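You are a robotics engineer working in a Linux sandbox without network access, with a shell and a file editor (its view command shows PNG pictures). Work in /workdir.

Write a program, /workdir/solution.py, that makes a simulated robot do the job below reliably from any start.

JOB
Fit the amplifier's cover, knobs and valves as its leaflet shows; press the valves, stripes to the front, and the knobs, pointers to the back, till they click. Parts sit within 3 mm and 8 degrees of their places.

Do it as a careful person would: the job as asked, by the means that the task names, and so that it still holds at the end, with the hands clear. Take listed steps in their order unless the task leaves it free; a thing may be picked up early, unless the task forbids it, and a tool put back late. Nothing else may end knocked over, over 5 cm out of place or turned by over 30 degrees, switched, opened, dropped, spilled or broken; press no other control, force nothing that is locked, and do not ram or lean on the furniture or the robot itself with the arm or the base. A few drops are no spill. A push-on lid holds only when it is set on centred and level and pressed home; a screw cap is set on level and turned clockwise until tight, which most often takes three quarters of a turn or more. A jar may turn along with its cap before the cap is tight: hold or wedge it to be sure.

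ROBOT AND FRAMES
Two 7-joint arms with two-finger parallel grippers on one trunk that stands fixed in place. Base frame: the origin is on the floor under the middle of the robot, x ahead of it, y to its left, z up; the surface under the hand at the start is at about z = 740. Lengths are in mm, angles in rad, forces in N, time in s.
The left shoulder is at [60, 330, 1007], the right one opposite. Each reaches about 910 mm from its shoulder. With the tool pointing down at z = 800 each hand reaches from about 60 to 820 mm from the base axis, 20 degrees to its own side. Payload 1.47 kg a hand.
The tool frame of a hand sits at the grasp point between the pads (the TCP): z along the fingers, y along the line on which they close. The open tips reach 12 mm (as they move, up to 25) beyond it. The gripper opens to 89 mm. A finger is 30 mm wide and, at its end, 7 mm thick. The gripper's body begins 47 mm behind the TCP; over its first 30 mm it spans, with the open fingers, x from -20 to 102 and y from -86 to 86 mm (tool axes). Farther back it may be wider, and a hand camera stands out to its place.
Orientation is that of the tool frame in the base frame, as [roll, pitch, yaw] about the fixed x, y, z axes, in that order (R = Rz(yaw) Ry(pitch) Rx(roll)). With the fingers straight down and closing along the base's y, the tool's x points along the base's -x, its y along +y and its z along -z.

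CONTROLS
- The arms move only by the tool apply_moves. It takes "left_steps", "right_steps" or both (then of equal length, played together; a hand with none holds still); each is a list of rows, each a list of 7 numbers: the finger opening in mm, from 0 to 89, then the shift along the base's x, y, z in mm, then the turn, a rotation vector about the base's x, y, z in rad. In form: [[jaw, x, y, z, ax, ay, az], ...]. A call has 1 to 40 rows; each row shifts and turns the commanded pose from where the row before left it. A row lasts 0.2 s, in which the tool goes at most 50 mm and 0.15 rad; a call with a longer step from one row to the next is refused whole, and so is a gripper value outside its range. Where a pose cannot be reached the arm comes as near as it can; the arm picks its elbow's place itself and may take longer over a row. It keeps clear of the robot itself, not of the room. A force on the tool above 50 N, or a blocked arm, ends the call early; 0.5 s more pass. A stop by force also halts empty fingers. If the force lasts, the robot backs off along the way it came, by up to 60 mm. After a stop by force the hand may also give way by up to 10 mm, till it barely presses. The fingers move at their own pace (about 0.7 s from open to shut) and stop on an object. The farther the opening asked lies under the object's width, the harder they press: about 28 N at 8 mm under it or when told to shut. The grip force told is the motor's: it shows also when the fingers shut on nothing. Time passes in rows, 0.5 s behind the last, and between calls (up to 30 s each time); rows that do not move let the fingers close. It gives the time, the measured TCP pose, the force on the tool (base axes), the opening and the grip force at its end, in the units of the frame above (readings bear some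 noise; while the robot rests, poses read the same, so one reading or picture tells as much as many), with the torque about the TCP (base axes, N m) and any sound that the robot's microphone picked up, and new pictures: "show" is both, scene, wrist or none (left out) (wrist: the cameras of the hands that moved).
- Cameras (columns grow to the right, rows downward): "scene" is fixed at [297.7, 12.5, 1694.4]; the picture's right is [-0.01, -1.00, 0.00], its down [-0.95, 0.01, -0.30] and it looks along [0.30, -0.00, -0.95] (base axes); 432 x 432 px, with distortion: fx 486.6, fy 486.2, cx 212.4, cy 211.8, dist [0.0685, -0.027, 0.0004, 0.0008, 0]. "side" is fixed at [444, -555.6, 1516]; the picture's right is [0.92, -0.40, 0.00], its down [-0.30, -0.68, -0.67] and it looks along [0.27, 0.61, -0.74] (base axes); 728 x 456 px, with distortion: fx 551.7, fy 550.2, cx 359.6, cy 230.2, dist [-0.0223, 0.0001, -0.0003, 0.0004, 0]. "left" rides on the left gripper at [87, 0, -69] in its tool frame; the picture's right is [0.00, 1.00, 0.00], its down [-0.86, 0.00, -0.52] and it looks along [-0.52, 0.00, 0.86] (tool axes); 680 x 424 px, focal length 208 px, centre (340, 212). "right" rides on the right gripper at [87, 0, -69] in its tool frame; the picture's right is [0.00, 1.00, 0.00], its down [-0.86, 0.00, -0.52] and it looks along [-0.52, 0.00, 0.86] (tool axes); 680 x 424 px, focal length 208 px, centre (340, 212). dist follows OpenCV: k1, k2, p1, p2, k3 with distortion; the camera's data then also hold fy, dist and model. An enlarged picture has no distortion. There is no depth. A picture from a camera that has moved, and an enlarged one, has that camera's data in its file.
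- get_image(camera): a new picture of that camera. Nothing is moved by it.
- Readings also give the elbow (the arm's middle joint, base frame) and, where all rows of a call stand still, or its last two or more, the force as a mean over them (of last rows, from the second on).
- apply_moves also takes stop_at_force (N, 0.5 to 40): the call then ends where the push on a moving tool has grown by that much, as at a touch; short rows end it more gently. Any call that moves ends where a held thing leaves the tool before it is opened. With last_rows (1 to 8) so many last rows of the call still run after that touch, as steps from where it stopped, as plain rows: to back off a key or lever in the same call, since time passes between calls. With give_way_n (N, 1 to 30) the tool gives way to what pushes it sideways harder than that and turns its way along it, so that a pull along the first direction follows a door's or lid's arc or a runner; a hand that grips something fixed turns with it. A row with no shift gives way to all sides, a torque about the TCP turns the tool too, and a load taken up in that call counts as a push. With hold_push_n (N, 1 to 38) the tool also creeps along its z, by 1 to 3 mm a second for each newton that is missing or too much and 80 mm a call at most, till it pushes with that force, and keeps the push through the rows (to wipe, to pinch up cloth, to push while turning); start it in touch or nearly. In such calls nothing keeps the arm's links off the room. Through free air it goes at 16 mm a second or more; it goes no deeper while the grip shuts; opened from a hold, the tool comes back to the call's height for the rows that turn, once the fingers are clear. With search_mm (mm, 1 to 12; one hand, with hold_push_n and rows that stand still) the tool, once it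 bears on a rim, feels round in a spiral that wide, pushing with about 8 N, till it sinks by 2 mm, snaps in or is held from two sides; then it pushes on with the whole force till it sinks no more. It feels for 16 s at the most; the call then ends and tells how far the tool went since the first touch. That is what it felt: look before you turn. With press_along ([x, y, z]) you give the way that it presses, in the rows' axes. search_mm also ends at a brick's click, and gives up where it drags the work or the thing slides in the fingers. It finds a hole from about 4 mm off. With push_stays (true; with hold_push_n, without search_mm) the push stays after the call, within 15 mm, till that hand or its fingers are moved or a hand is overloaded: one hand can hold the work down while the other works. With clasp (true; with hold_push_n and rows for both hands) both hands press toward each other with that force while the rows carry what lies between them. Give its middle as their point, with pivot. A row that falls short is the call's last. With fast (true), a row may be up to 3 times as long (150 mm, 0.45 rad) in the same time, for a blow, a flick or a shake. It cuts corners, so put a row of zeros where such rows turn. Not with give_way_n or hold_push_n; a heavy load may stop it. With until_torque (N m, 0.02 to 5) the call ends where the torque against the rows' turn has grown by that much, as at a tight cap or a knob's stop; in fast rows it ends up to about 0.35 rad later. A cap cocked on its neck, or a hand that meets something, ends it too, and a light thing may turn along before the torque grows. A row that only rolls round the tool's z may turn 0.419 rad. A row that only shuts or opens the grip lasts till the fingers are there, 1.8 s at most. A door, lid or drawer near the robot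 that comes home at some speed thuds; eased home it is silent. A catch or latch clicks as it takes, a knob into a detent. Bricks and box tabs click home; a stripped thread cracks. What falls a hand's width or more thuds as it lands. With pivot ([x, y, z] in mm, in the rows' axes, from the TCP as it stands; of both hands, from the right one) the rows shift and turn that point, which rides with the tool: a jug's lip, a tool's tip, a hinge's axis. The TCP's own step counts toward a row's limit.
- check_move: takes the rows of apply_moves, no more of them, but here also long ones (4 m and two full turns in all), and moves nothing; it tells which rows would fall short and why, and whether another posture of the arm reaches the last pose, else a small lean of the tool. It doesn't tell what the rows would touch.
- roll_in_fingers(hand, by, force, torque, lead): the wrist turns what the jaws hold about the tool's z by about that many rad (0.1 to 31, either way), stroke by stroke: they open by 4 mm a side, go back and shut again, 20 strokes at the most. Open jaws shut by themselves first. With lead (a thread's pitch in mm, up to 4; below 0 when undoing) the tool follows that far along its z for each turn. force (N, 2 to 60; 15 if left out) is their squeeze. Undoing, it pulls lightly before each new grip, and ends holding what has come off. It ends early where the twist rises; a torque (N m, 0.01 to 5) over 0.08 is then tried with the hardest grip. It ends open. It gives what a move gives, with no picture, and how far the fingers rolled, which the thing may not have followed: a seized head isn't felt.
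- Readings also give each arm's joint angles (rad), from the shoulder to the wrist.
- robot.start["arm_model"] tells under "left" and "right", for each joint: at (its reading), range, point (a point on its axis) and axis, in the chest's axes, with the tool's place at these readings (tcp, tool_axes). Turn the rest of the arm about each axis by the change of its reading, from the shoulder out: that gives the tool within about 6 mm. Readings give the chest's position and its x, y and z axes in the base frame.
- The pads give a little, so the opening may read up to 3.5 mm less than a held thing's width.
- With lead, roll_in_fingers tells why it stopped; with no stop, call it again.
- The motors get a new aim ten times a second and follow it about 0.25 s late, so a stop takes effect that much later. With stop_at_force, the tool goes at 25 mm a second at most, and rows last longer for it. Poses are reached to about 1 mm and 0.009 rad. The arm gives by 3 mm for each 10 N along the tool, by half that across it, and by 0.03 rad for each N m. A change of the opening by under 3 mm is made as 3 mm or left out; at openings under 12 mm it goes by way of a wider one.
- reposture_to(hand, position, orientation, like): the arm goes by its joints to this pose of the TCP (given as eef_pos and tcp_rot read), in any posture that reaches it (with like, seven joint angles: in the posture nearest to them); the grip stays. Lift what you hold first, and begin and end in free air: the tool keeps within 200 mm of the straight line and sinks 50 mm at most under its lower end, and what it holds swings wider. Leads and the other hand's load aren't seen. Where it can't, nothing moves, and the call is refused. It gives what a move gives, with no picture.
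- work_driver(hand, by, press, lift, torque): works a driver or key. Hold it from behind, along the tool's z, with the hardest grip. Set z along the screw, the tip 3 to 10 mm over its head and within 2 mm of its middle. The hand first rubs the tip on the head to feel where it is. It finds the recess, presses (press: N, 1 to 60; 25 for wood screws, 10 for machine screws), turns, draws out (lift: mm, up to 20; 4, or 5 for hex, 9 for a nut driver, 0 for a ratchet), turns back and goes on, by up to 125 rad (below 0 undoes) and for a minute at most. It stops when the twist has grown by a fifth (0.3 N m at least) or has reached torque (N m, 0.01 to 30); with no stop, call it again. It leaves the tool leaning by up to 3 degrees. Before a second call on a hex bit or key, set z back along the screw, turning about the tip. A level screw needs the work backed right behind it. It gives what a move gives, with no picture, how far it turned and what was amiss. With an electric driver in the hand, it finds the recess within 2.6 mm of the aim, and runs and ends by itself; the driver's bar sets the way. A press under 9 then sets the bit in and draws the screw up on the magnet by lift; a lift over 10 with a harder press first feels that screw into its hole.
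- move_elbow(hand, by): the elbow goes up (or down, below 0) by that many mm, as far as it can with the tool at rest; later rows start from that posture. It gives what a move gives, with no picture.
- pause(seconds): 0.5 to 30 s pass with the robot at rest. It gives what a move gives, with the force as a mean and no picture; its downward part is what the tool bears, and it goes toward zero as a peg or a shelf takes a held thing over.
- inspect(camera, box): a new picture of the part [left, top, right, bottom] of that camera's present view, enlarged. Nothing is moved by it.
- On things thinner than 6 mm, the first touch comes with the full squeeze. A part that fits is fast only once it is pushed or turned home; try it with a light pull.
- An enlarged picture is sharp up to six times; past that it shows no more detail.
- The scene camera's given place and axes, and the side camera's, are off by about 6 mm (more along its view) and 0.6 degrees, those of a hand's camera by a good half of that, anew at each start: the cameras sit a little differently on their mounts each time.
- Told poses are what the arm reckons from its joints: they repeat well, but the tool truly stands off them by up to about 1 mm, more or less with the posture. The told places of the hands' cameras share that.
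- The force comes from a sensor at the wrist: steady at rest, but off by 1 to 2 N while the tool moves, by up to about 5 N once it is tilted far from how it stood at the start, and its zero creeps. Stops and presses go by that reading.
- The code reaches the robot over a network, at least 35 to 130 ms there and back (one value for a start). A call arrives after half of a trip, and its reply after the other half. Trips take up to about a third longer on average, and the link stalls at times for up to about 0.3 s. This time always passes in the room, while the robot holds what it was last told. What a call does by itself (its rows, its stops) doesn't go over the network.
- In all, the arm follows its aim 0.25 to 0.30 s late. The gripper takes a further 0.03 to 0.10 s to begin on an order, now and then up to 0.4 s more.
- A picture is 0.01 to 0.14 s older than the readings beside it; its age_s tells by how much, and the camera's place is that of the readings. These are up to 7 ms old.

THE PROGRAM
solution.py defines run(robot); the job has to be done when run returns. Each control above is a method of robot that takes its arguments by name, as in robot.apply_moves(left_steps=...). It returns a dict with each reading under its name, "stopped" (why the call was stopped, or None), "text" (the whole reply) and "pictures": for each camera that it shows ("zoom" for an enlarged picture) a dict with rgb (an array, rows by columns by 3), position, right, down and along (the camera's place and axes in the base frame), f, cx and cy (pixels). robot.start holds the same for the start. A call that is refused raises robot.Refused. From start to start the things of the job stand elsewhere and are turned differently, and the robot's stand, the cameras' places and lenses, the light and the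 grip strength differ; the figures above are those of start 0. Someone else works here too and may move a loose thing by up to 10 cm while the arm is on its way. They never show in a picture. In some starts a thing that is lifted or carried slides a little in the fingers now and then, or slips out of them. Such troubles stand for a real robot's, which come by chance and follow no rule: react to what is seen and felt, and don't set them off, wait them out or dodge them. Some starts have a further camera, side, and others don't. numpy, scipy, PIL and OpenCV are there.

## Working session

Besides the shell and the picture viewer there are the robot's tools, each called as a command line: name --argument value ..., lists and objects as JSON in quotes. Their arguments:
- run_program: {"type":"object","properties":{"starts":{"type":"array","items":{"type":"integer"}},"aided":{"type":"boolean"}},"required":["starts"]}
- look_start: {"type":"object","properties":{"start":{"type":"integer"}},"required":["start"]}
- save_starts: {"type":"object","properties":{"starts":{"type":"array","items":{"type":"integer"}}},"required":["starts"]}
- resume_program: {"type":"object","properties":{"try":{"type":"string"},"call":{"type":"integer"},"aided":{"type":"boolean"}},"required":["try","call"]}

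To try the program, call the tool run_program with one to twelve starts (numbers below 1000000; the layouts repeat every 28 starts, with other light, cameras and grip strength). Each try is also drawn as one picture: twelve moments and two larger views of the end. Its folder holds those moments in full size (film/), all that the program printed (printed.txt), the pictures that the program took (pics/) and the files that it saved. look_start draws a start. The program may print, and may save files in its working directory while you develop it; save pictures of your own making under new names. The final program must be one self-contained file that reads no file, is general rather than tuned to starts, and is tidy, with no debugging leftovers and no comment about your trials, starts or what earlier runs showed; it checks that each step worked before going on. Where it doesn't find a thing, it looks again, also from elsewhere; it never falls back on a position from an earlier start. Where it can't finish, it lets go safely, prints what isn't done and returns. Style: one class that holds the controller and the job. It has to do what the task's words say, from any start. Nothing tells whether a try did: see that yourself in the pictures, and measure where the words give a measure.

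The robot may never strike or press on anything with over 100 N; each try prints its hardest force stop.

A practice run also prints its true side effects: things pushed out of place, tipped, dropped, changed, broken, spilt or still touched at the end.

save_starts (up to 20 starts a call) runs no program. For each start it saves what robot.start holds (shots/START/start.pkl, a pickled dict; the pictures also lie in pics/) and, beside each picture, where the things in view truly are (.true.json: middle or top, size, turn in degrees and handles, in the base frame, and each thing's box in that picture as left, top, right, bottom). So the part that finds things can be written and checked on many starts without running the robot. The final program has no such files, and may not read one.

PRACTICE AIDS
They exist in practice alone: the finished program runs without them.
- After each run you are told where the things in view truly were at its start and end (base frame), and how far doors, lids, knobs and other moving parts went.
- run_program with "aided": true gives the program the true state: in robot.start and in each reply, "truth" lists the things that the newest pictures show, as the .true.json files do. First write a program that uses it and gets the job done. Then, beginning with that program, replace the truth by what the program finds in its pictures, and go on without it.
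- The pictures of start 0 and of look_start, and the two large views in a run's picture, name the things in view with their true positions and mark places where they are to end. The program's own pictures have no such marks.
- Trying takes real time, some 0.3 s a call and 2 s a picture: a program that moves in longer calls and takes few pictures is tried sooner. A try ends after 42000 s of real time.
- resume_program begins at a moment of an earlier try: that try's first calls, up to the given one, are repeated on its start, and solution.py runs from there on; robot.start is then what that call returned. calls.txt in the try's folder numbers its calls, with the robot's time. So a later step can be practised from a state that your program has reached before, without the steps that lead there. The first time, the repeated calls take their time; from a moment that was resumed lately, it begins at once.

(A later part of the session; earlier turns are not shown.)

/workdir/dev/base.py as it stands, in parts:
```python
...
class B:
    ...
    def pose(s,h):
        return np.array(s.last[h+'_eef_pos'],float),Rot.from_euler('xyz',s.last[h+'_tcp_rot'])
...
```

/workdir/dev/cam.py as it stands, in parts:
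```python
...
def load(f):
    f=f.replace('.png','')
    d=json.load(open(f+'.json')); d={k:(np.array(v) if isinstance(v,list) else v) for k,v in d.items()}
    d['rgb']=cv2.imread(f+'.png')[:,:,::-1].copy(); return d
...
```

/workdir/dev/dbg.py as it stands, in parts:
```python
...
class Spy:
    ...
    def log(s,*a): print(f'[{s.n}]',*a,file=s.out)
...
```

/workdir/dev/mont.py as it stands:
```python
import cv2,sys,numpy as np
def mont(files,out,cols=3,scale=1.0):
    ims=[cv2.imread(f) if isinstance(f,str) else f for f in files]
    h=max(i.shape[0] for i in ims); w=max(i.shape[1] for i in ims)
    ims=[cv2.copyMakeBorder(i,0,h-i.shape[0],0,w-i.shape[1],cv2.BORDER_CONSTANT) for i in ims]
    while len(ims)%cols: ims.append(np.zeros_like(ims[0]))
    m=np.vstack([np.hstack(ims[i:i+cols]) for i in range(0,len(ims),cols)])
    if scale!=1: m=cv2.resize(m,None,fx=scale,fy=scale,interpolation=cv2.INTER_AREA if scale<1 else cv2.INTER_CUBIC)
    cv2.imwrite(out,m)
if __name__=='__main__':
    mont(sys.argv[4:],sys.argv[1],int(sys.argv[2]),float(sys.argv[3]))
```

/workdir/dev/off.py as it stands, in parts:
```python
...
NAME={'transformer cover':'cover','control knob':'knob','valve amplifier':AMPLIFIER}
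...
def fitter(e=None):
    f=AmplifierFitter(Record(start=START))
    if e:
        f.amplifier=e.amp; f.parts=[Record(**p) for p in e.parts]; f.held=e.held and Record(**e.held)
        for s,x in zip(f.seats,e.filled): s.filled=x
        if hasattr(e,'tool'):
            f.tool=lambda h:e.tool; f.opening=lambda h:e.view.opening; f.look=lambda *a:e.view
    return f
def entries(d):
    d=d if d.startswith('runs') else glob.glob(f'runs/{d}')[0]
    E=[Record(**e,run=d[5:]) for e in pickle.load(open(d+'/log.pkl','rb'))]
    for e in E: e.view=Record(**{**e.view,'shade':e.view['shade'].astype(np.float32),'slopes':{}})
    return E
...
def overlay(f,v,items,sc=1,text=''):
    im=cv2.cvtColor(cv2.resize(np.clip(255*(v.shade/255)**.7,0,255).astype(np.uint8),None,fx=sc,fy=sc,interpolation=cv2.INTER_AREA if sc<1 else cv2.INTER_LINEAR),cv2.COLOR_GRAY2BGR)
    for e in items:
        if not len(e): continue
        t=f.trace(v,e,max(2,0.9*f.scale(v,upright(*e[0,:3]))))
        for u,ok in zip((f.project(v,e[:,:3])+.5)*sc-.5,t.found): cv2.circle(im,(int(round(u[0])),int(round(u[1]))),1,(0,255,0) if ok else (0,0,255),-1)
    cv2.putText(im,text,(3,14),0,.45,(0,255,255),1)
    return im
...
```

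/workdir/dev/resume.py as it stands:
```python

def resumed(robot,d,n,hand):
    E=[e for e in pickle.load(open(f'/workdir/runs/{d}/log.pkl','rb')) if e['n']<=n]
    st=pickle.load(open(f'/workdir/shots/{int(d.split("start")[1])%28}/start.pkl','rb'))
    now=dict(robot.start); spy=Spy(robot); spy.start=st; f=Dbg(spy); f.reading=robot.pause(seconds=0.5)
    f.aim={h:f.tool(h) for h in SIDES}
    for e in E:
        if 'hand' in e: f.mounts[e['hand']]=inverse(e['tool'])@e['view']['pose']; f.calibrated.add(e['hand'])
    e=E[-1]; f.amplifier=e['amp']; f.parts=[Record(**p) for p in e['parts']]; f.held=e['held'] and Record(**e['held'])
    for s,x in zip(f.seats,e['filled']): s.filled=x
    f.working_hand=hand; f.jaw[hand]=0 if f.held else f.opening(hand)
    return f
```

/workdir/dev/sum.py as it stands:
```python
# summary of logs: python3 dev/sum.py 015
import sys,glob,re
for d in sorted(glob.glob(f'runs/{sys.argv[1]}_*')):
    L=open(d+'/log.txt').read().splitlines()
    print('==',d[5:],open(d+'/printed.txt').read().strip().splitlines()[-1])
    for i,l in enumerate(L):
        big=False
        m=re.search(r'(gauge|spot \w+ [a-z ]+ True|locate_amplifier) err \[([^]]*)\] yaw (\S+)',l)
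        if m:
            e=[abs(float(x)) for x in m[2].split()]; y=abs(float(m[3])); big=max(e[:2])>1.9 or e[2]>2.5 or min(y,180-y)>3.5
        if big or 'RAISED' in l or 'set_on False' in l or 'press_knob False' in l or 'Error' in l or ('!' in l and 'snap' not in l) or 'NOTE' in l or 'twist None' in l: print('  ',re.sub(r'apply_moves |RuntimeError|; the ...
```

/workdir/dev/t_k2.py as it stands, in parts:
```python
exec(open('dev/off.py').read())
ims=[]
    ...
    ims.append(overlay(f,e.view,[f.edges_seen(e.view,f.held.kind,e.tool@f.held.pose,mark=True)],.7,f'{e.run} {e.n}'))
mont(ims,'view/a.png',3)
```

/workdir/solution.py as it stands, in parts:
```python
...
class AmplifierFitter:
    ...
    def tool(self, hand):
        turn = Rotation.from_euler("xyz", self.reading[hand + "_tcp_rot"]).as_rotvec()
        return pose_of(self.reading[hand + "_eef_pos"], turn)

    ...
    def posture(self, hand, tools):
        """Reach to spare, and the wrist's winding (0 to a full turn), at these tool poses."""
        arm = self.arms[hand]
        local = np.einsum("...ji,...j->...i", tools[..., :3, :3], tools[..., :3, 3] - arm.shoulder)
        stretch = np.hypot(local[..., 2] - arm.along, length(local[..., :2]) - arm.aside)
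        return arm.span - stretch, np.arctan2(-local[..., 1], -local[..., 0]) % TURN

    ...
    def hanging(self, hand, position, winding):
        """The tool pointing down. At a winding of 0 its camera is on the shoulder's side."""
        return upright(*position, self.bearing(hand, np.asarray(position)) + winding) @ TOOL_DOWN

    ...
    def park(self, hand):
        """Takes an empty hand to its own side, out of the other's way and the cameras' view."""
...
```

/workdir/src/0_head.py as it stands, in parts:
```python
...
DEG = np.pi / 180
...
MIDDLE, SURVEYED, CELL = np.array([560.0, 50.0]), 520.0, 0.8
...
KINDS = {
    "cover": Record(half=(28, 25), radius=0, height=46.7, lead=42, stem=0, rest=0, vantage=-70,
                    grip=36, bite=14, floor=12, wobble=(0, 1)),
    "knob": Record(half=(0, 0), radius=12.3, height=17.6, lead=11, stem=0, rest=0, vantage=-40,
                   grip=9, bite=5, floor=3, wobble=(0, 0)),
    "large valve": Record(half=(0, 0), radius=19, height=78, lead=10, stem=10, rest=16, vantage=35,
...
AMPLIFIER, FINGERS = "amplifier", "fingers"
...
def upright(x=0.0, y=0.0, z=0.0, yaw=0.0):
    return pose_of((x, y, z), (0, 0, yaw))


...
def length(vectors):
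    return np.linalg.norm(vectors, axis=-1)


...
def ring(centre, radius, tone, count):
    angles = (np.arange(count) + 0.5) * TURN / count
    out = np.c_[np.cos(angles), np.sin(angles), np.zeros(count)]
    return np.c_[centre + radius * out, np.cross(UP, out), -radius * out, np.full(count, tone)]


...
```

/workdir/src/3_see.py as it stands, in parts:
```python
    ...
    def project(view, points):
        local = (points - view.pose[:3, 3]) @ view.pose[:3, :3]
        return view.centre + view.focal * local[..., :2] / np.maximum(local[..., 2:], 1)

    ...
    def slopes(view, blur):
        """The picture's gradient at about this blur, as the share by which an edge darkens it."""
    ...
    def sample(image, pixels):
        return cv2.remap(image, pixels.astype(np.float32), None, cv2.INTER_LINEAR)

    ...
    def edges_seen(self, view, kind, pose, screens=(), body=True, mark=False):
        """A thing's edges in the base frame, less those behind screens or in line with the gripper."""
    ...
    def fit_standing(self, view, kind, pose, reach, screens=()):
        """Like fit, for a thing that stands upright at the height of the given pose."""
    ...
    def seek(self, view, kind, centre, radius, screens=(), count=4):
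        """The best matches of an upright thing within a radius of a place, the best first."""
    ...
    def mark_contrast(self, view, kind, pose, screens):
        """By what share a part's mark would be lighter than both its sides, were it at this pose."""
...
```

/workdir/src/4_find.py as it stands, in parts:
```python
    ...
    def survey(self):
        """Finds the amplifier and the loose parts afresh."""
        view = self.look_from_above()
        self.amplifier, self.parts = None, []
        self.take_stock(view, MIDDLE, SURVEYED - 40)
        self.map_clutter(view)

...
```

```bash
cd /workdir; cp -r src src_v021
python3 dev/sum.py 021 150
```

```text
== 021_start11 filled 8 calls 470 t 728.8
   [139] spot RAISED ("a knob isn't where it was seen") q0.07
   [139] take RAISED ("a knob isn't where it was seen") q0.07
   [240] locate_amplifier err [-2.  -1.2  0. ] yaw -0.7 tilt 0/0 [457.03, 154.82] q0.84 
   [265] seated_pose err [-0.3 -0.2  0.8] yaw 0.3 tilt 1/1 off [0.4 0.4 0.8] twist None q0.92 
   [309] seated_pose err [ 0.1 -0.6  0.5] yaw -0.0 tilt 0/1 off [-0.  -0.1  0.5] twist None q0.94 
   [461] seated_pose err [ 0.1 -0.8  0.9] yaw -1.1 tilt 0/1 off [ 0.2 -0.3  0.9] twist None q0.89 
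== 021_start12 filled 8 calls 497 t 781.2
   [78] spot RAISED ("a knob isn't where it was seen") q0.18
   [164] seated_pose err [ 0.4 -0.   0.6] yaw -1.2 tilt 0/0 off [ 0.1 -0.3  0.8] twist None q0.42 
   [228] spot RAISED ("a large valve isn't where it was seen") q0.34
   [303] grip NOTE regrip large valve  
   [308] seated_pose err [ 0.5 -0.5 -0. ] yaw -0.1 tilt 0/1 off [ 0.5 -0.3 -0. ] twist None q0.88 
   [352] seated_pose err [-0.3  0.2  0. ] yaw 0.9 tilt 0/0 off [ 0.  -0.1  0. ] twist None q0.94 
== 021_start13 filled 8 calls 479 t 671.6
   [94] locate_amplifier err [-2.   0.8  0. ] yaw -0.2 tilt 0/0 [647.98, 15.82] q0.91 
   [210] spot left large valve True err [-2.  -0.4  0. ] yaw -0.3 tilt 0/0 q0.94 
   [263] seated_pose err [-1.3 -0.6  0.3] yaw 0.3 tilt 1/0 off [0.6 0.5 0.3] twist None q0.86 
   [284] locate_amplifier err [-2.3  0.4  0. ] yaw 0.2 tilt 0/0 [647.74, 15.44] q0.61 
   [288] locate_amplifier err [-2.   1.1  0. ] yaw 0.2 tilt 0/0 [647.98, 16.13] q0.66 
   [323] seated_pose err [-1.2  1.7  0.1] yaw 0.2 tilt 1/0 off [ 0.4 -0.1  0.1] twist None q0.89 
   [327] locate_amplifier err [-2.4 -0.5  0. ] yaw 0.3 tilt 0/0 [647.57, 14.54] q0.87 
   [355] locate_amplifier err [-2.3 -0.4  0. ] yaw 0.2 tilt 0/0 [647.72, 14.65] q0.89 
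   [358] locate_amplifier err [-2.3 -0.2  0. ] yaw 0.2 tilt 0/0 [647.74, 14.83] q0.87 
   [470] seated_pose err [-1.  -0.9  1.3] yaw 0.3 tilt 0/0 off [-0.3 -0.5  1.3] twist None q0.91 
== 021_start14 filled 8 calls 469 t 692.2
   [123] set_on False  
   [371] seated_pose err [-0.4 -0.9  0.3] yaw 0.8 tilt 0/0 off [ 0.1 -0.5  0.8] twist None q0.94 
== 021_start15 filled 8 calls 461 t 682.6
   [26] locate_amplifier err [-1.7  2.   0. ] yaw -0.0 tilt 0/0 [683.34, -66.0] q0.94 
   [251] seated_pose err [-0.5 -1.3  0.2] yaw -0.4 tilt 0/0 off [-0.2  0.   0.2] twist None q0.98 
   [268] gauge err [-0.7  0.7 -0.4] yaw 4.7 tilt 1/1 change [-0.3 -2.5 -0.3  3.  -0.3  0.3] w37.2 q0.94 
   [271] gauge err [-0.6  0.2 -0.1] yaw 4.8 tilt 0/1 change [ 0.1  0.  -0.1 -0.  -0.1 -0. ] w37.2 q0.95 
   [296] seated_pose err [-0.3  0.6 -0.2] yaw 5.0 tilt 0/0 off [ 0.2  0.  -0.2] twist None q0.95 
   [305] grip NOTE regrip large valve  
   [310] seated_pose err [-0.2  1.1 -0.2] yaw 0.0 tilt 0/0 off [ 0.2  0.4 -0.2] twist None q0.86 
== 021_start3 filled 8 calls 495 t 676.5
   [140] seated_pose err [-0.4 -0.9 -0.5] yaw 0.6 tilt 0/0 off [ 0.3 -0.3 -0.3] twist None q0.44 
   [172] set_on False  
   [189] set_on False  
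   [296] seated_pose err [0.9 0.2 0.4] yaw -0.7 tilt 0/0 off [-0.2 -0.7  0.4] twist None q0.97 
   [344] seated_pose err [0.3 0.3 0.4] yaw -0.5 tilt 0/0 off [-0.  -0.3  0.4] twist None q0.90 
   [486] seated_pose err [0.8 0.3 0.1] yaw 0.3 tilt 0/0 off [ 0.3 -0.1  0.1] twist None q0.94 
== 021_start4 filled 8 calls 489 t 698.9
   [274] seated_pose err [-0.4  0.4  0.3] yaw 1.4 tilt 1/0 off [-0.2  0.1  0.3] twist None q0.81 
   [311] set_on False  
   [479] seated_pose err [-0.4  1.   0.1] yaw 1.4 tilt 1/1 off [0.4 0.3 0.1] twist None q0.91 
== 021_start9 filled 8 calls 492 t 702.1
   [122] set_on False  
   [286] seated_pose err [ 0.3  0.1 -0.2] yaw -0.3 tilt 0/0 off [ 0.1 -0.4 -0.2] twist None q0.95 
   [337] seated_pose err [ 0.6  0.7 -0.1] yaw 0.6 tilt 0/0 off [ 0.1 -0.2 -0.1] twist None q0.97 
```

```bash
cd /workdir && grep -A8 "survey" runs/021_start12/log.txt | grep -v "^\[.*\] [clst][aope][lcok]" | cut -c1-90; for a in 021_start14:123 021_start3:172 021_start3:189 021_start4:311 021_start9:122; do echo $a; grep -B3 -A3 "^\[${a#*:}\] set_on" runs/${a%:*}/log.txt | cut -c1-150; done
```

```text
[14] survey err [ -4.3 -17.5   0. ] yaw 0.2 tilt 0/0
     small valve err [ -4.1 -17.    0.5] yaw 44.0 tilt 0/0
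     small valve err [ -5.4 -17.7   0.5] yaw 129.0 tilt 0/0
     rectifier valve err [ -4.2 -16.9   0. ] yaw 115.0 tilt 0/0
     large valve err [ -4.  -16.1   0. ] yaw 140.0 tilt 0/0
     large valve err [ -4.4 -16.5   0. ] yaw 45.0 tilt 0/0
     cover err [ -6.  -18.8   0.4] yaw 179.6 tilt 0/0
     knob err [ -3.8 -19.2  -0.2] yaw 121.0 tilt 0/0
     knob err [305.5 167.3  -0.2] yaw 60.0 tilt 0/0 q0.98 cpu43
--
[92] survey NO AMP
     small valve err [-0.9  0.3  0.5] yaw 44.0 tilt 0/0
     small valve err [-2.2 -0.5  0.5] yaw 129.0 tilt 0/0
     rectifier valve err [-0.9  0.3  0. ] yaw 115.0 tilt 0/0
     large valve err [-1.1  0.7  0. ] yaw 45.0 tilt 0/0
     large valve err [   7.8 -224.8    0. ] yaw 45.0 tilt 0/0
     knob err [-0.6 -2.  -0.2] yaw 121.0 tilt 0/0
     knob err [-1.9 -1.3 -0.2] yaw 60.0 tilt 0/0 q0.85 cpu32
--
[242] survey err [-1.1 -0.3  0. ] yaw 0.2 tilt 0/0
     small valve err [-0.9  0.3  0.5] yaw 44.0 tilt 0/0
     small valve err [-2.1 -0.5  0.5] yaw 129.0 tilt 0/0
     rectifier valve err [-0.9  0.3  0. ] yaw 115.0 tilt 0/0
     large valve err [-1.1  0.7  0. ] yaw 45.0 tilt 0/0
     large valve err [-0.8  1.1  0. ] yaw 140.0 tilt 0/0 q0.93 cpu31
021_start14:123
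[109] gauge err [-0.2  1.   1.2] yaw 0.8 tilt 0/0 change [-0.2  0.1  0.2  0.   0.   0.1] w24.0 q0.95 
[111] locate_amplifier err [-0.2 -0.4  0. ] yaw -0.2 tilt 0/0 [524.79, 53.59] q0.63 
[123] press None 11.3/1 11.3/3 10.8/5 10.8/5 10.7/9 end [ 0.   0.4 10.7 -2.2  1.1  8.6]  
[123] set_on False  
[126] gauge err [-0.8  0.9  0.3] yaw -0.4 tilt 0/1 change [-0.2 -0.   0.3  0.1  0.1  1. ] w24.0 q0.84 
[128] locate_amplifier err [-0.1 -0.1  0. ] yaw -0.3 tilt 0/0 [524.9, 53.91] q0.61 
[146] press None 11.5/-0 11.0/2 10.8/5 6.0/1 5.3/1 3.6/1 1.8/1 1.8/2 1.6/6 1.6/6 1.5/9 end [ 0.3  0.4  1.5 -2.3  1.9  8.6]  
021_start3:172
[158] gauge err [-0.  -0.1  0.6] yaw -0.3 tilt 0/0 change [ 0.1 -0.  -0.   0.1  0.   0.7] w24.1 q0.89 
[159] locate_amplifier err [0.7 0.2 0. ] yaw -0.4 tilt 0/0 [686.69, 49.15] q0.55 
[172] press None 12.1/-0 10.2/0 10.2/2 10.2/4 10.2/5 10.1/8 end [ 0.4  0.3 10.1 -5.2 -1.2  8.4]  
[172] set_on False  
[175] gauge err [-0.2  0.3  0.8] yaw 0.3 tilt 0/0 change [-0.1 -0.   0.  -0.1  0.  -0.9] w24.1 q0.92 
[176] locate_amplifier err [0.9 0.6 0. ] yaw -0.4 tilt 0/0 [686.94, 49.64] q0.56 
[189] press None 12.0/-0 11.2/0 10.2/1 10.2/4 10.2/6 end [-0.1  0.1 10.2 -3.5 -2.3  6.5]  
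021_start3:189
[175] gauge err [-0.2  0.3  0.8] yaw 0.3 tilt 0/0 change [-0.1 -0.   0.  -0.1  0.  -0.9] w24.1 q0.92 
[176] locate_amplifier err [0.9 0.6 0. ] yaw -0.4 tilt 0/0 [686.94, 49.64] q0.56 
[189] press None 12.0/-0 11.2/0 10.2/1 10.2/4 10.2/6 end [-0.1  0.1 10.2 -3.5 -2.3  6.5]  
[189] set_on False  
[192] gauge err [-0.4 -0.2  0. ] yaw 0.7 tilt 0/1 change [ 0.   0.  -0.  -0.   0.  -0.4] w24.1 q0.97 
[193] locate_amplifier err [0.8 0.5 0. ] yaw -0.4 tilt 0/0 [686.8, 49.54] q0.57 
[208] press None 12.0/-0 11.4/-0 9.3/-0 8.3/-0 6.9/-0 4.9/-0 4.1/0 2.3/0 1.6/2 1.6/4 1.5/7 end [ 0.2  0.5  1.5 -2.5 -1.8  6.6]  
021_start4:311
[294] gauge err [-0.2  0.3  0.1] yaw -0.9 tilt 0/1 change [-0.1 -0.1 -0.  -0.  -0.1 -0. ] w37.3 q0.94 
[296] locate_amplifier err [ 0.2 -0.2  0. ] yaw 0.3 tilt 0/0 [633.24, -1.2] q0.85 
[311] press None 12.0/-0 10.3/-0 9.5/2 9.5/3 9.4/6 9.4/7 9.5/9 9.4/10 end [ 0.5  0.4  9.4  0.5 -0.1 10. ]  
[311] set_on False  
[314] gauge err [0.3 0.7 0.4] yaw 1.6 tilt 3/3 change [-0.3 -2.3 -0.7  3.   0.3 -2.4] w37.3 q0.94 
[316] locate_amplifier err [ 0.6 -1.6  0. ] yaw 0.1 tilt 0/0 [633.62, -2.63] q0.85 
[340]   ! apply_moves None snap
021_start9:122
[108] gauge err [-0.1  0.4  0.3] yaw 0.6 tilt 0/0 change [ 0.1  0.  -0.3 -0.1 -0.1 -0.5] w24.1 q0.88 
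[109] locate_amplifier err [0.2 0.2 0. ] yaw -0.1 tilt 0/0 [690.18, -85.78] q0.83 
[122] press None 11.5/1 10.5/2 10.5/4 10.5/5 10.5/7 end [ 0.3  0.3 10.5 -1.6  0.6  6.7]  
[122] set_on False  
[125] gauge err [-0.8  1.3 -0.2] yaw 0.8 tilt 0/1 change [ 0.  -0.  -0.  -0.1  0.  -0.6] w24.1 q0.90 
[126] locate_amplifier err [-0.6  0.9  0. ] yaw -0.2 tilt 0/0 [689.43, -85.1] q0.82 
[144] press None 11.9/0 10.0/1 9.6/1 7.4/0 5.7/1 4.1/1 2.4/1 1.7/1 1.6/4 1.6/5 1.5/7 end [ 0.8  0.4  1.5 -1.5 -0.2  6.9]  
```

```bash
cd /workdir && cat > dev/t_k.py <<'E'
exec(open('dev/off.py').read())
D=[]
for n in range(28):
    T=json.load(open(glob.glob(f'shots/{n}/pics/*scene*true.json')[0]))['things']
    J=[t for t in T if NAME.get(t['name'],t['name']) in (*KINDS,AMPLIFIER)]
    D.append((round(max(min(length(np.array(t['centre'][:2])-(60,s*330)) for s in (1,-1)) for t in J)),max(t['centre'][0] for t in J),[t['centre'][0] for t in T if t['name']=='leaflet']))
print(D)
E=[e for e in entries('021_start12') if e.caller=='look_from_above']; ims=[]
for e in E[:2]:
    f=fitter(e); f.parts=[]; v=e.view
    ms=f.seek(v,AMPLIFIER,MIDDLE,400,count=8); print([(m.pose[:2,3].round().tolist(),round(m.quality,2)) for m in ms[:3]])
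    it=[f.edges_seen(v,AMPLIFIER,ms[0].pose)]
    if e.amp is not None: m=f.fit_standing(v,AMPLIFIER,e.amp,6); print('old',m.quality); it=[f.edges_seen(v,AMPLIFIER,m.pose)]
    ms=f.seek(v,'knob',MIDDLE,480,count=24); print([(m.pose[:2,3].round().tolist(),round(m.quality,2)) for m in ms[:9]])
    ims.append(overlay(f,v,it,1)[350:1250,550:1300])
mont(ims,'view/a.png',2)
E
python3 dev/t_k.py | sed 's/np.float64//g'
```

```text
[(697, 690.0, []), (729, 773.0, []), (709, 713.0, []), (752, 805.0, []), (661, 666.0, []), (680, 685.0, []), (617, 675.0, []), (707, 708.0, []), (768, 783.0, []), (679, 722.0, []), (775, 783.0, []), (705, 710.0, []), (695, 697.0, []), (669, 681.0, []), (678, 698.0, []), (678, 685.0, []), (751, 738.0, []), (670, 726.0, []), (730, 748.0, []), (774, 779.0, []), (743, 783.0, []), (787, 777.0, []), (667, 704.0, []), (619, 647.0, []), (702, 743.0, []), (738, 774.0, []), (784, 793.0, []), (719, 741.0, [])]
[([687.0, 279.0], (0.98)), ([721.0, 266.0], (0.4)), ([694.0, 191.0], (0.3))]
[([474.0, 196.0], (0.6)), ([693.0, 33.0], (0.6)), ([537.0, 191.0], (0.59)), ([954.0, 304.0], (0.5)), ([642.0, -125.0], (0.45)), ([644.0, 119.0], (0.43)), ([866.0, -117.0], (0.4)), ([293.0, 515.0], (0.39)), ([907.0, 92.0], (0.39))]
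[([636.0, -123.0], (0.09)), ([644.0, -84.0], (0.08)), ([613.0, -101.0], (0.08))]
old 0.2222222222222222
[([696.0, 50.0], (0.6)), ([540.0, 208.0], (0.59)), ([477.0, 213.0], (0.56)), ([647.0, 136.0], (0.52)), ([991.0, 450.0], (0.5)), ([654.0, 270.0], (0.43)), ([870.0, -100.0], (0.42)), ([990.0, 462.0], (0.41)), ([993.0, 425.0], (0.39))]
```

View /workdir/view/a.png

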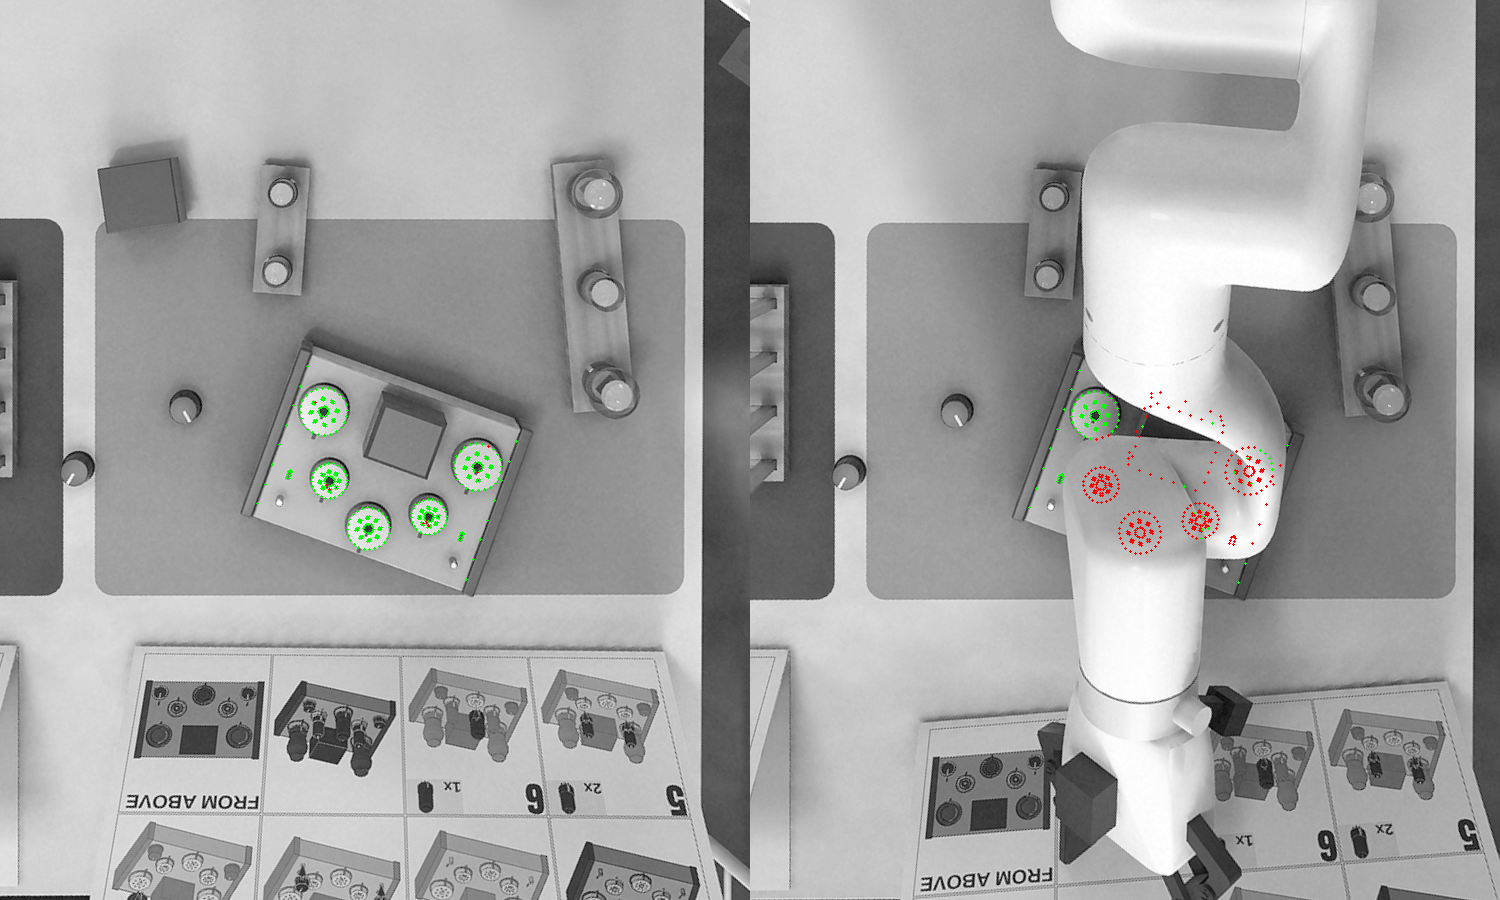

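```bash
cd /workdir && sed -n 73,84p runs/021_start12/calls.txt; cat > dev/e1.py <<'E'

def run(robot):
    h='left'; f=resumed(robot,'021_start12',78,h)
    def p(s): print(s,f.tool(h)[:3,3],f.tool(h)[:3,2],np.round(f.reading[h+'_joint angles'],2).tolist(),f.reading[h+'_elbow'],np.array(f.posture(h,f.tool(h))),'aim',f.aim[h][:3,3],f.reading['stopped'])
    p('start'); fo=f.follow
    def w(hand,poses,*a,**k):
        print(len(poses),[q[:3,3].round().tolist() for q in poses[::6]]); r=fo(hand,poses,*a,**k); p(r); return r
    f.follow=w
    f.park(h); p('parked'); print(f.reading['text'][-300:])
E
cat src/*.py dev/dbg.py dev/resume.py dev/e1.py > solution.py
```

```text
73 111.4 s apply_moves
74 115.0 s apply_moves
75 115.1 s inspect
76 116.5 s apply_moves
77 120.5 s apply_moves
78 120.6 s inspect
79 122.5 s apply_moves
80 123.4 s apply_moves
81 124.6 s apply_moves
82 125.7 s apply_moves
83 126.9 s apply_moves
84 127.1 s inspect
```

resume_program --try "021_start12" --call 78

```text
start 12: the program ran to its end; ended at 126 s after 4 calls; force stops 0; side effects: none; picture: runs/022_start12/film.png
truly, at the start (base frame, mm): valve amplifier middle [691.0, 296.0, 783.0], turned 70.0 degrees; transformer cover middle [480.0, 107.0, 763.0], turned -81.0 degrees; large valve middle [626.0, 465.0, 790.0], turned -45.0 degrees; large valve middle [476.0, 452.0, 790.0], turned -140.0 degrees; rectifier valve middle [551.0, 459.0, 782.0], turned -115.0 degrees; small valve middle [537.0, 211.0, 777.0], turned -44.0 degrees; small valve middle [478.0, 216.0, 777.0], turned -129.0 degrees; control knob middle [697.0, 52.0, 749.0], turned -121.0 degrees; control knob middle [649.0, 137.0, 749.0], turned -60.0 degrees; gauze panel middle [562.0, -50.0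, 787.0], turned -90.0 degrees; gauze panel middle [604.0, -50.0, 787.0], turned -90.0 degrees; gauze panel middle [646.0, -50.0, 787.0], turned -90.0 degrees; panel holder middle [625.0, -50.0, 748.0], turned -90.0 degrees; thumb nut middle [519.0, -170.0, 748.0], turned -90.0 degrees; gauze panel middle [688.0, -50.0, 787.0], turned -90.0 degrees; short valve holder middle [508.0, 213.0, 748.0], turned -94.0 degrees
truly, at the end (base frame, mm): valve amplifier middle [691.0, 296.0, 783.0], turned 70.0 degrees; transformer cover middle [656.0, 308.0, 807.0], turned -110.0 degrees; large valve middle [626.0, 465.0, 790.0], turned -45.0 degrees; large valve middle [476.0, 452.0, 790.0], turned -140.0 degrees; rectifier valve middle [551.0, 459.0, 782.0], turned -115.0 degrees; small valve middle [537.0, 211.0, 777.0], turned -44.0 degrees; small valve middle [478.0, 216.0, 777.0], turned -129.0 degrees; control knob middle [697.0, 52.0, 749.0], turned -121.0 degrees; control knob middle [649.0, 137.0, 749.0], turned -60.0 degrees; leaflet middle [976.0, 325.0, 873.0], turned -86.0 degrees; leaflet middle [1251.0, 120.0, 873.0], turned 90.0 degrees; thumb nut middle [519.0, -240.0, 748.0], turned -90.0 degrees; gauze panel middle [688.0, -50.0, 787.0], turned -90.0 degrees; gauze panel middle [646.0, -50.0, 787.0], turned -90.0 degrees; long valve holder middle [551.0, 459.0, 748.0], turned -85.0 degrees
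start [955.5 262.1 905.4] [ 0.9 -0.1 -0.5] [-0.03, 1.5, 0.48, 0.37, -0.72, 0.26, 2.63] [356.1, 314.0, 982.0] [1.5 5.5] aim [955.5 262.1 905.4] None
3 [[956.0, 262.0, 917.0]]
True [954.4 263.1 908.5] [ 1.  -0.1 -0.2] [0.06, 1.57, 0.07, 0.39, -0.03, -0.15, 2.34] [352.2, 308.1, 954.1] [0.  5.5] aim [955.  262.6 924.2] None
27 [[955.0, 263.0, 950.0], [877.0, 294.0, 1027.0], [722.0, 355.0, 1027.0], [567.0, 417.0, 1027.0], [412.0, 479.0, 1027.0]]
True [926.5 273.2 908.9] [ 1.  -0.  -0.3] [0.1, 1.22, -0.04, 1.02, 0.12, -0.36, 2.33] [352.0, 302.1, 1058.9] [31.1  5.7] aim [643.3 386.6 968. ] None
parked [926.5 273.2 908.9] [ 1.  -0.  -0.3] [0.1, 1.22, -0.04, 1.02, 0.12, -0.36, 2.33] [352.0, 302.1, 1058.9] [31.1  5.7] aim [643.3 386.6 968. ] None
8.9
right_gripper_force: 0.2
right_joint angles: [-0.122, -0.492, -0.321, 2.309, -0.157, 1.3, -1.85]
right_elbow: [-36.0, -335.0, 1289.2]
left joints allow a turn about the tool's z of: [6.283, -2.618]
chest position: [0.1, 0.0, 1007.1]
chest axes: [[1.0, 0.0, 0.0], [0.0, 1.0, 0.0], [0.0, 0.0, 1.0]]
```

```bash
cd /workdir && cat > dev/e1.py <<'E'

def run(robot):
    h='left'; f=resumed(robot,'021_start12',78,h)
    def p(s): print(s,f.tool(h)[:3,3],np.round(f.reading[h+'_joint angles'],2).tolist(),f.reading['text'].split('left_eef')[0][:600])
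    f.park(h); p('parked'); print([k for k in f.reading if 'left' not in k and 'right' not in k])
    g=f.hanging(h,f.arms[h].shoulder+(300,170,20),np.pi+2)
    f.reading=robot.reposture_to(hand=h,position=list(g[:3,3]),orientation=list(Rotation.from_matrix(g[:3,:3]).as_euler('xyz')),like=[0.5,-0.4,0,2.2,0,1.3,2]); p('re')
E
cat src/*.py dev/dbg.py dev/resume.py dev/e1.py > solution.py
```

```text
(no output)
```

resume_program --try "021_start12" --call 78

```text
start 12: the program ran to its end; ended at 128 s after 5 calls; force stops 0; side effects: none; picture: runs/023_start12/film.png
truly, at the start (base frame, mm): valve amplifier middle [691.0, 296.0, 783.0], turned 70.0 degrees; transformer cover middle [480.0, 107.0, 763.0], turned -81.0 degrees; large valve middle [626.0, 465.0, 790.0], turned -45.0 degrees; large valve middle [476.0, 452.0, 790.0], turned -140.0 degrees; rectifier valve middle [551.0, 459.0, 782.0], turned -115.0 degrees; small valve middle [537.0, 211.0, 777.0], turned -44.0 degrees; small valve middle [478.0, 216.0, 777.0], turned -129.0 degrees; control knob middle [697.0, 52.0, 749.0], turned -121.0 degrees; control knob middle [649.0, 137.0, 749.0], turned -60.0 degrees; gauze panel middle [562.0, -50.0, 787.0], turned -90.0 degrees; gauze panel middle [604.0, -50.0, 787.0], turned -90.0 degrees; gauze panel middle [646.0, -50.0, 787.0], turned -90.0 degrees; panel holder middle [625.0, -50.0, 748.0], turned -90.0 degrees; thumb nut middle [519.0, -170.0, 748.0], turned -90.0 degrees; gauze panel middle [688.0, -50.0, 787.0], turned -90.0 degrees; short valve holder middle [508.0, 213.0, 748.0], turned -94.0 degrees
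truly, at the end (base frame, mm): valve amplifier middle [691.0, 296.0, 783.0], turned 70.0 degrees; transformer cover middle [656.0, 308.0, 807.0], turned -110.0 degrees; large valve middle [626.0, 465.0, 790.0], turned -45.0 degrees; large valve middle [476.0, 452.0, 790.0], turned -140.0 degrees; rectifier valve middle [551.0, 459.0, 782.0], turned -115.0 degrees; small valve middle [537.0, 211.0, 777.0], turned -44.0 degrees; small valve middle [478.0, 216.0, 777.0], turned -129.0 degrees; control knob middle [697.0, 52.0, 749.0], turned -121.0 degrees; control knob middle [649.0, 137.0, 749.0], turned -60.0 degrees; long valve holder middle [551.0, 459.0, 748.0], turned -85.0 degrees; thumb nut middle [519.0, -240.0, 748.0], turned -90.0 degrees; short valve holder middle [508.0, 213.0, 748.0], turned -94.0 degrees
parked [927.  273.8 909.2] [0.11, 1.22, -0.05, 1.01, 0.11, -0.36, 2.34] t: 125.5

['stopped', 'text', 't', 'chest position', 'chest axes', 'pictures']
re [ 359.8  500.4 1026.9] [0.01, -0.51, -0.43, 2.3, -0.21, 1.32, 2.2] t: 128.3
```

```bash
cd /workdir
cat > dev/t_stock.py <<'E'
exec(open('dev/off.py').read())
V=[];seen=set()
for d in sorted(glob.glob('runs/0*'),reverse=True):
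    n=int(d.split('start')[1])
    if not os.path.exists(d+'/log.pkl') or n in seen or not os.path.exists(f'shots/{n%28}'): continue
    E=[e for e in entries(d) if e.caller=='look_from_above']
    if E: seen.add(n); v=E[0].view; v.shade=v.shade.astype(np.uint8); V.append((n,v))
pickle.dump(V,open('dev/tops.pkl','wb')); print(seen)
E
python3 dev/t_stock.py; cat > dev/t_k.py <<'E'
exec(open('dev/off.py').read())
for n,v in pickle.load(open('dev/tops.pkl','rb')):
    v=Record(**{**vars(v),'shade':v.shade.astype(np.float32),'slopes':{}}); f=fitter()
    T=json.load(open(glob.glob(f'shots/{n%28}/pics/*scene*true.json')[0]))['things']
    o=[]
    for m in f.seek(v,'knob',MIDDLE,480,count=24):
        t=min(T,key=lambda t:length(m.pose[:2,3]-t['centre'][:2])); nm=t['name'] if length(m.pose[:2,3]-t['centre'][:2])<(100 if 'ampl' in t['name'] else 32) else 'x'
        if 'valve' in nm or 'cover' in nm or m.quality<.25: continue
        mk=max(f.mark_contrast(v,'knob',m.pose@upright(yaw=y),()) for y in np.arange(0,360,6)*DEG)
        pts=np.array([ring(m.pose[:3,3],r,0,60)[:,:3] for r in range(24,50,2)])
        busy=(length(f.sample(f.slopes(v,1.4),f.project(v,pts)))>.09).mean()
        o.append(f"{'K' if 'knob' in nm else nm[0]}{m.quality:.2f}/{mk:.2f}/{busy:.2f}".replace('0.','.'))
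    print(n,*o[:7])
E
python3 dev/t_k.py
```

```text
Traceback (most recent call last):
  File "/workdir/dev/t_stock.py", line 6, in <module>
    E=[e for e in entries(d) if e.caller=='look_from_above']
                  ~~~~~~~^^^
  File "<string>", line 16, in entries
TypeError: types.SimpleNamespace() argument after ** must be a mapping, not str
Traceback (most recent call last):
  File "/workdir/dev/t_k.py", line 2, in <module>
    for n,v in pickle.load(open('dev/tops.pkl','rb')):
                           ~~~~^^^^^^^^^^^^^^^^^^^^^
FileNotFoundError: [Errno 2] No such file or directory: 'dev/tops.pkl'
```

```bash
cd /workdir && sed -i "s#glob.glob('runs/0\*')#[r for r in glob.glob('runs/0*') if int(r[5:8])>=13]#" dev/t_stock.py && python3 dev/t_stock.py && python3 dev/t_k.py
```

```text
{0, 1, 2, 3, 4, 5, 6, 7, 8, 9, 10, 11, 12, 13, 14, 15}
9 K.71/.47/.09 K.60/.44/.13 x.55/.07/.19 x.36/.01/.30 x.36/.01/.33 x.33/.02/.34 x.33/.00/.42
4 K.86/.49/.10 K.80/.48/.05 x.52/.07/.21 x.43/.05/.20 x.43/.03/.25 x.42/.00/.37 x.35/.04/.42
3 K.70/.42/.15 K.60/.38/.11 x.45/.02/.55 x.42/.01/.29 x.36/.01/.44 x.36/.04/.33 x.32/.01/.49
15 K.88/.60/.06 K.78/.62/.10 x.48/.01/.13 x.43/.00/.30 x.33/.02/.43 x.32/.01/.46 x.30/.01/.50
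14 K.89/.48/.12 K.75/.52/.07 x.47/.01/.56 x.47/.03/.26 x.43/.01/.53 x.42/.08/.21 x.39/.01/.51
13 K.95/.41/.11 K.63/.41/.01 x.48/.02/.22 x.48/.04/.21 x.43/.11/.11 x.42/.01/.38 x.42/.01/.50
12 K.60/.47/.10 x.50/.09/.22 x.45/.07/.49 K.43/.41/.00 x.40/.03/.29 x.39/.08/.22 x.39/.07/.27
11 K.81/.43/.03 K.70/.47/.05 x.49/.04/.23 x.41/.02/.11 x.41/.03/.28 x.41/.02/.19 x.40/.02/.30
8 K.73/.42/.00 K.68/.53/.00 x.45/.05/.19 x.40/.01/.40 K.37/.01/.00 x.36/.04/.43 x.35/.02/.20
7 K.64/.43/.12 x.44/.02/.21 x.44/.01/.35 K.41/.26/.00 x.35/.01/.38 x.35/.03/.34 x.34/.03/.20
6 K.77/.41/.14 K.71/.41/.13 x.57/.06/.20 x.47/.05/.17 x.32/.01/.30 x.31/.00/.38 x.30/.01/.23
5 K.82/.37/.12 K.75/.29/.00 x.48/.05/.19 x.44/.05/.28 x.44/.05/.20 x.39/.04/.32 K.39/.02/.00
10 K.81/.59/.00 K.68/.61/.13 x.44/.02/.30 x.34/.00/.32 x.33/.01/.42 x.33/.18/.34 x.32/.00/.40
1 K.68/.45/.00 x.52/.04/.20 K.41/.53/.05 x.40/.02/.11 x.39/-.00/.20 x.36/.05/.25 x.36/.01/.11
0 K.88/.47/.10 K.80/.47/.02 x.48/.01/.45 x.41/.03/.26 x.39/.01/.19 x.35/.01/.52 x.33/.01/.51
2 K.93/.40/.08 K.84/.42/.07 x.48/.03/.21 x.45/.04/.19 x.41/.01/.50 x.41/.01/.54 x.36/.00/.34
```

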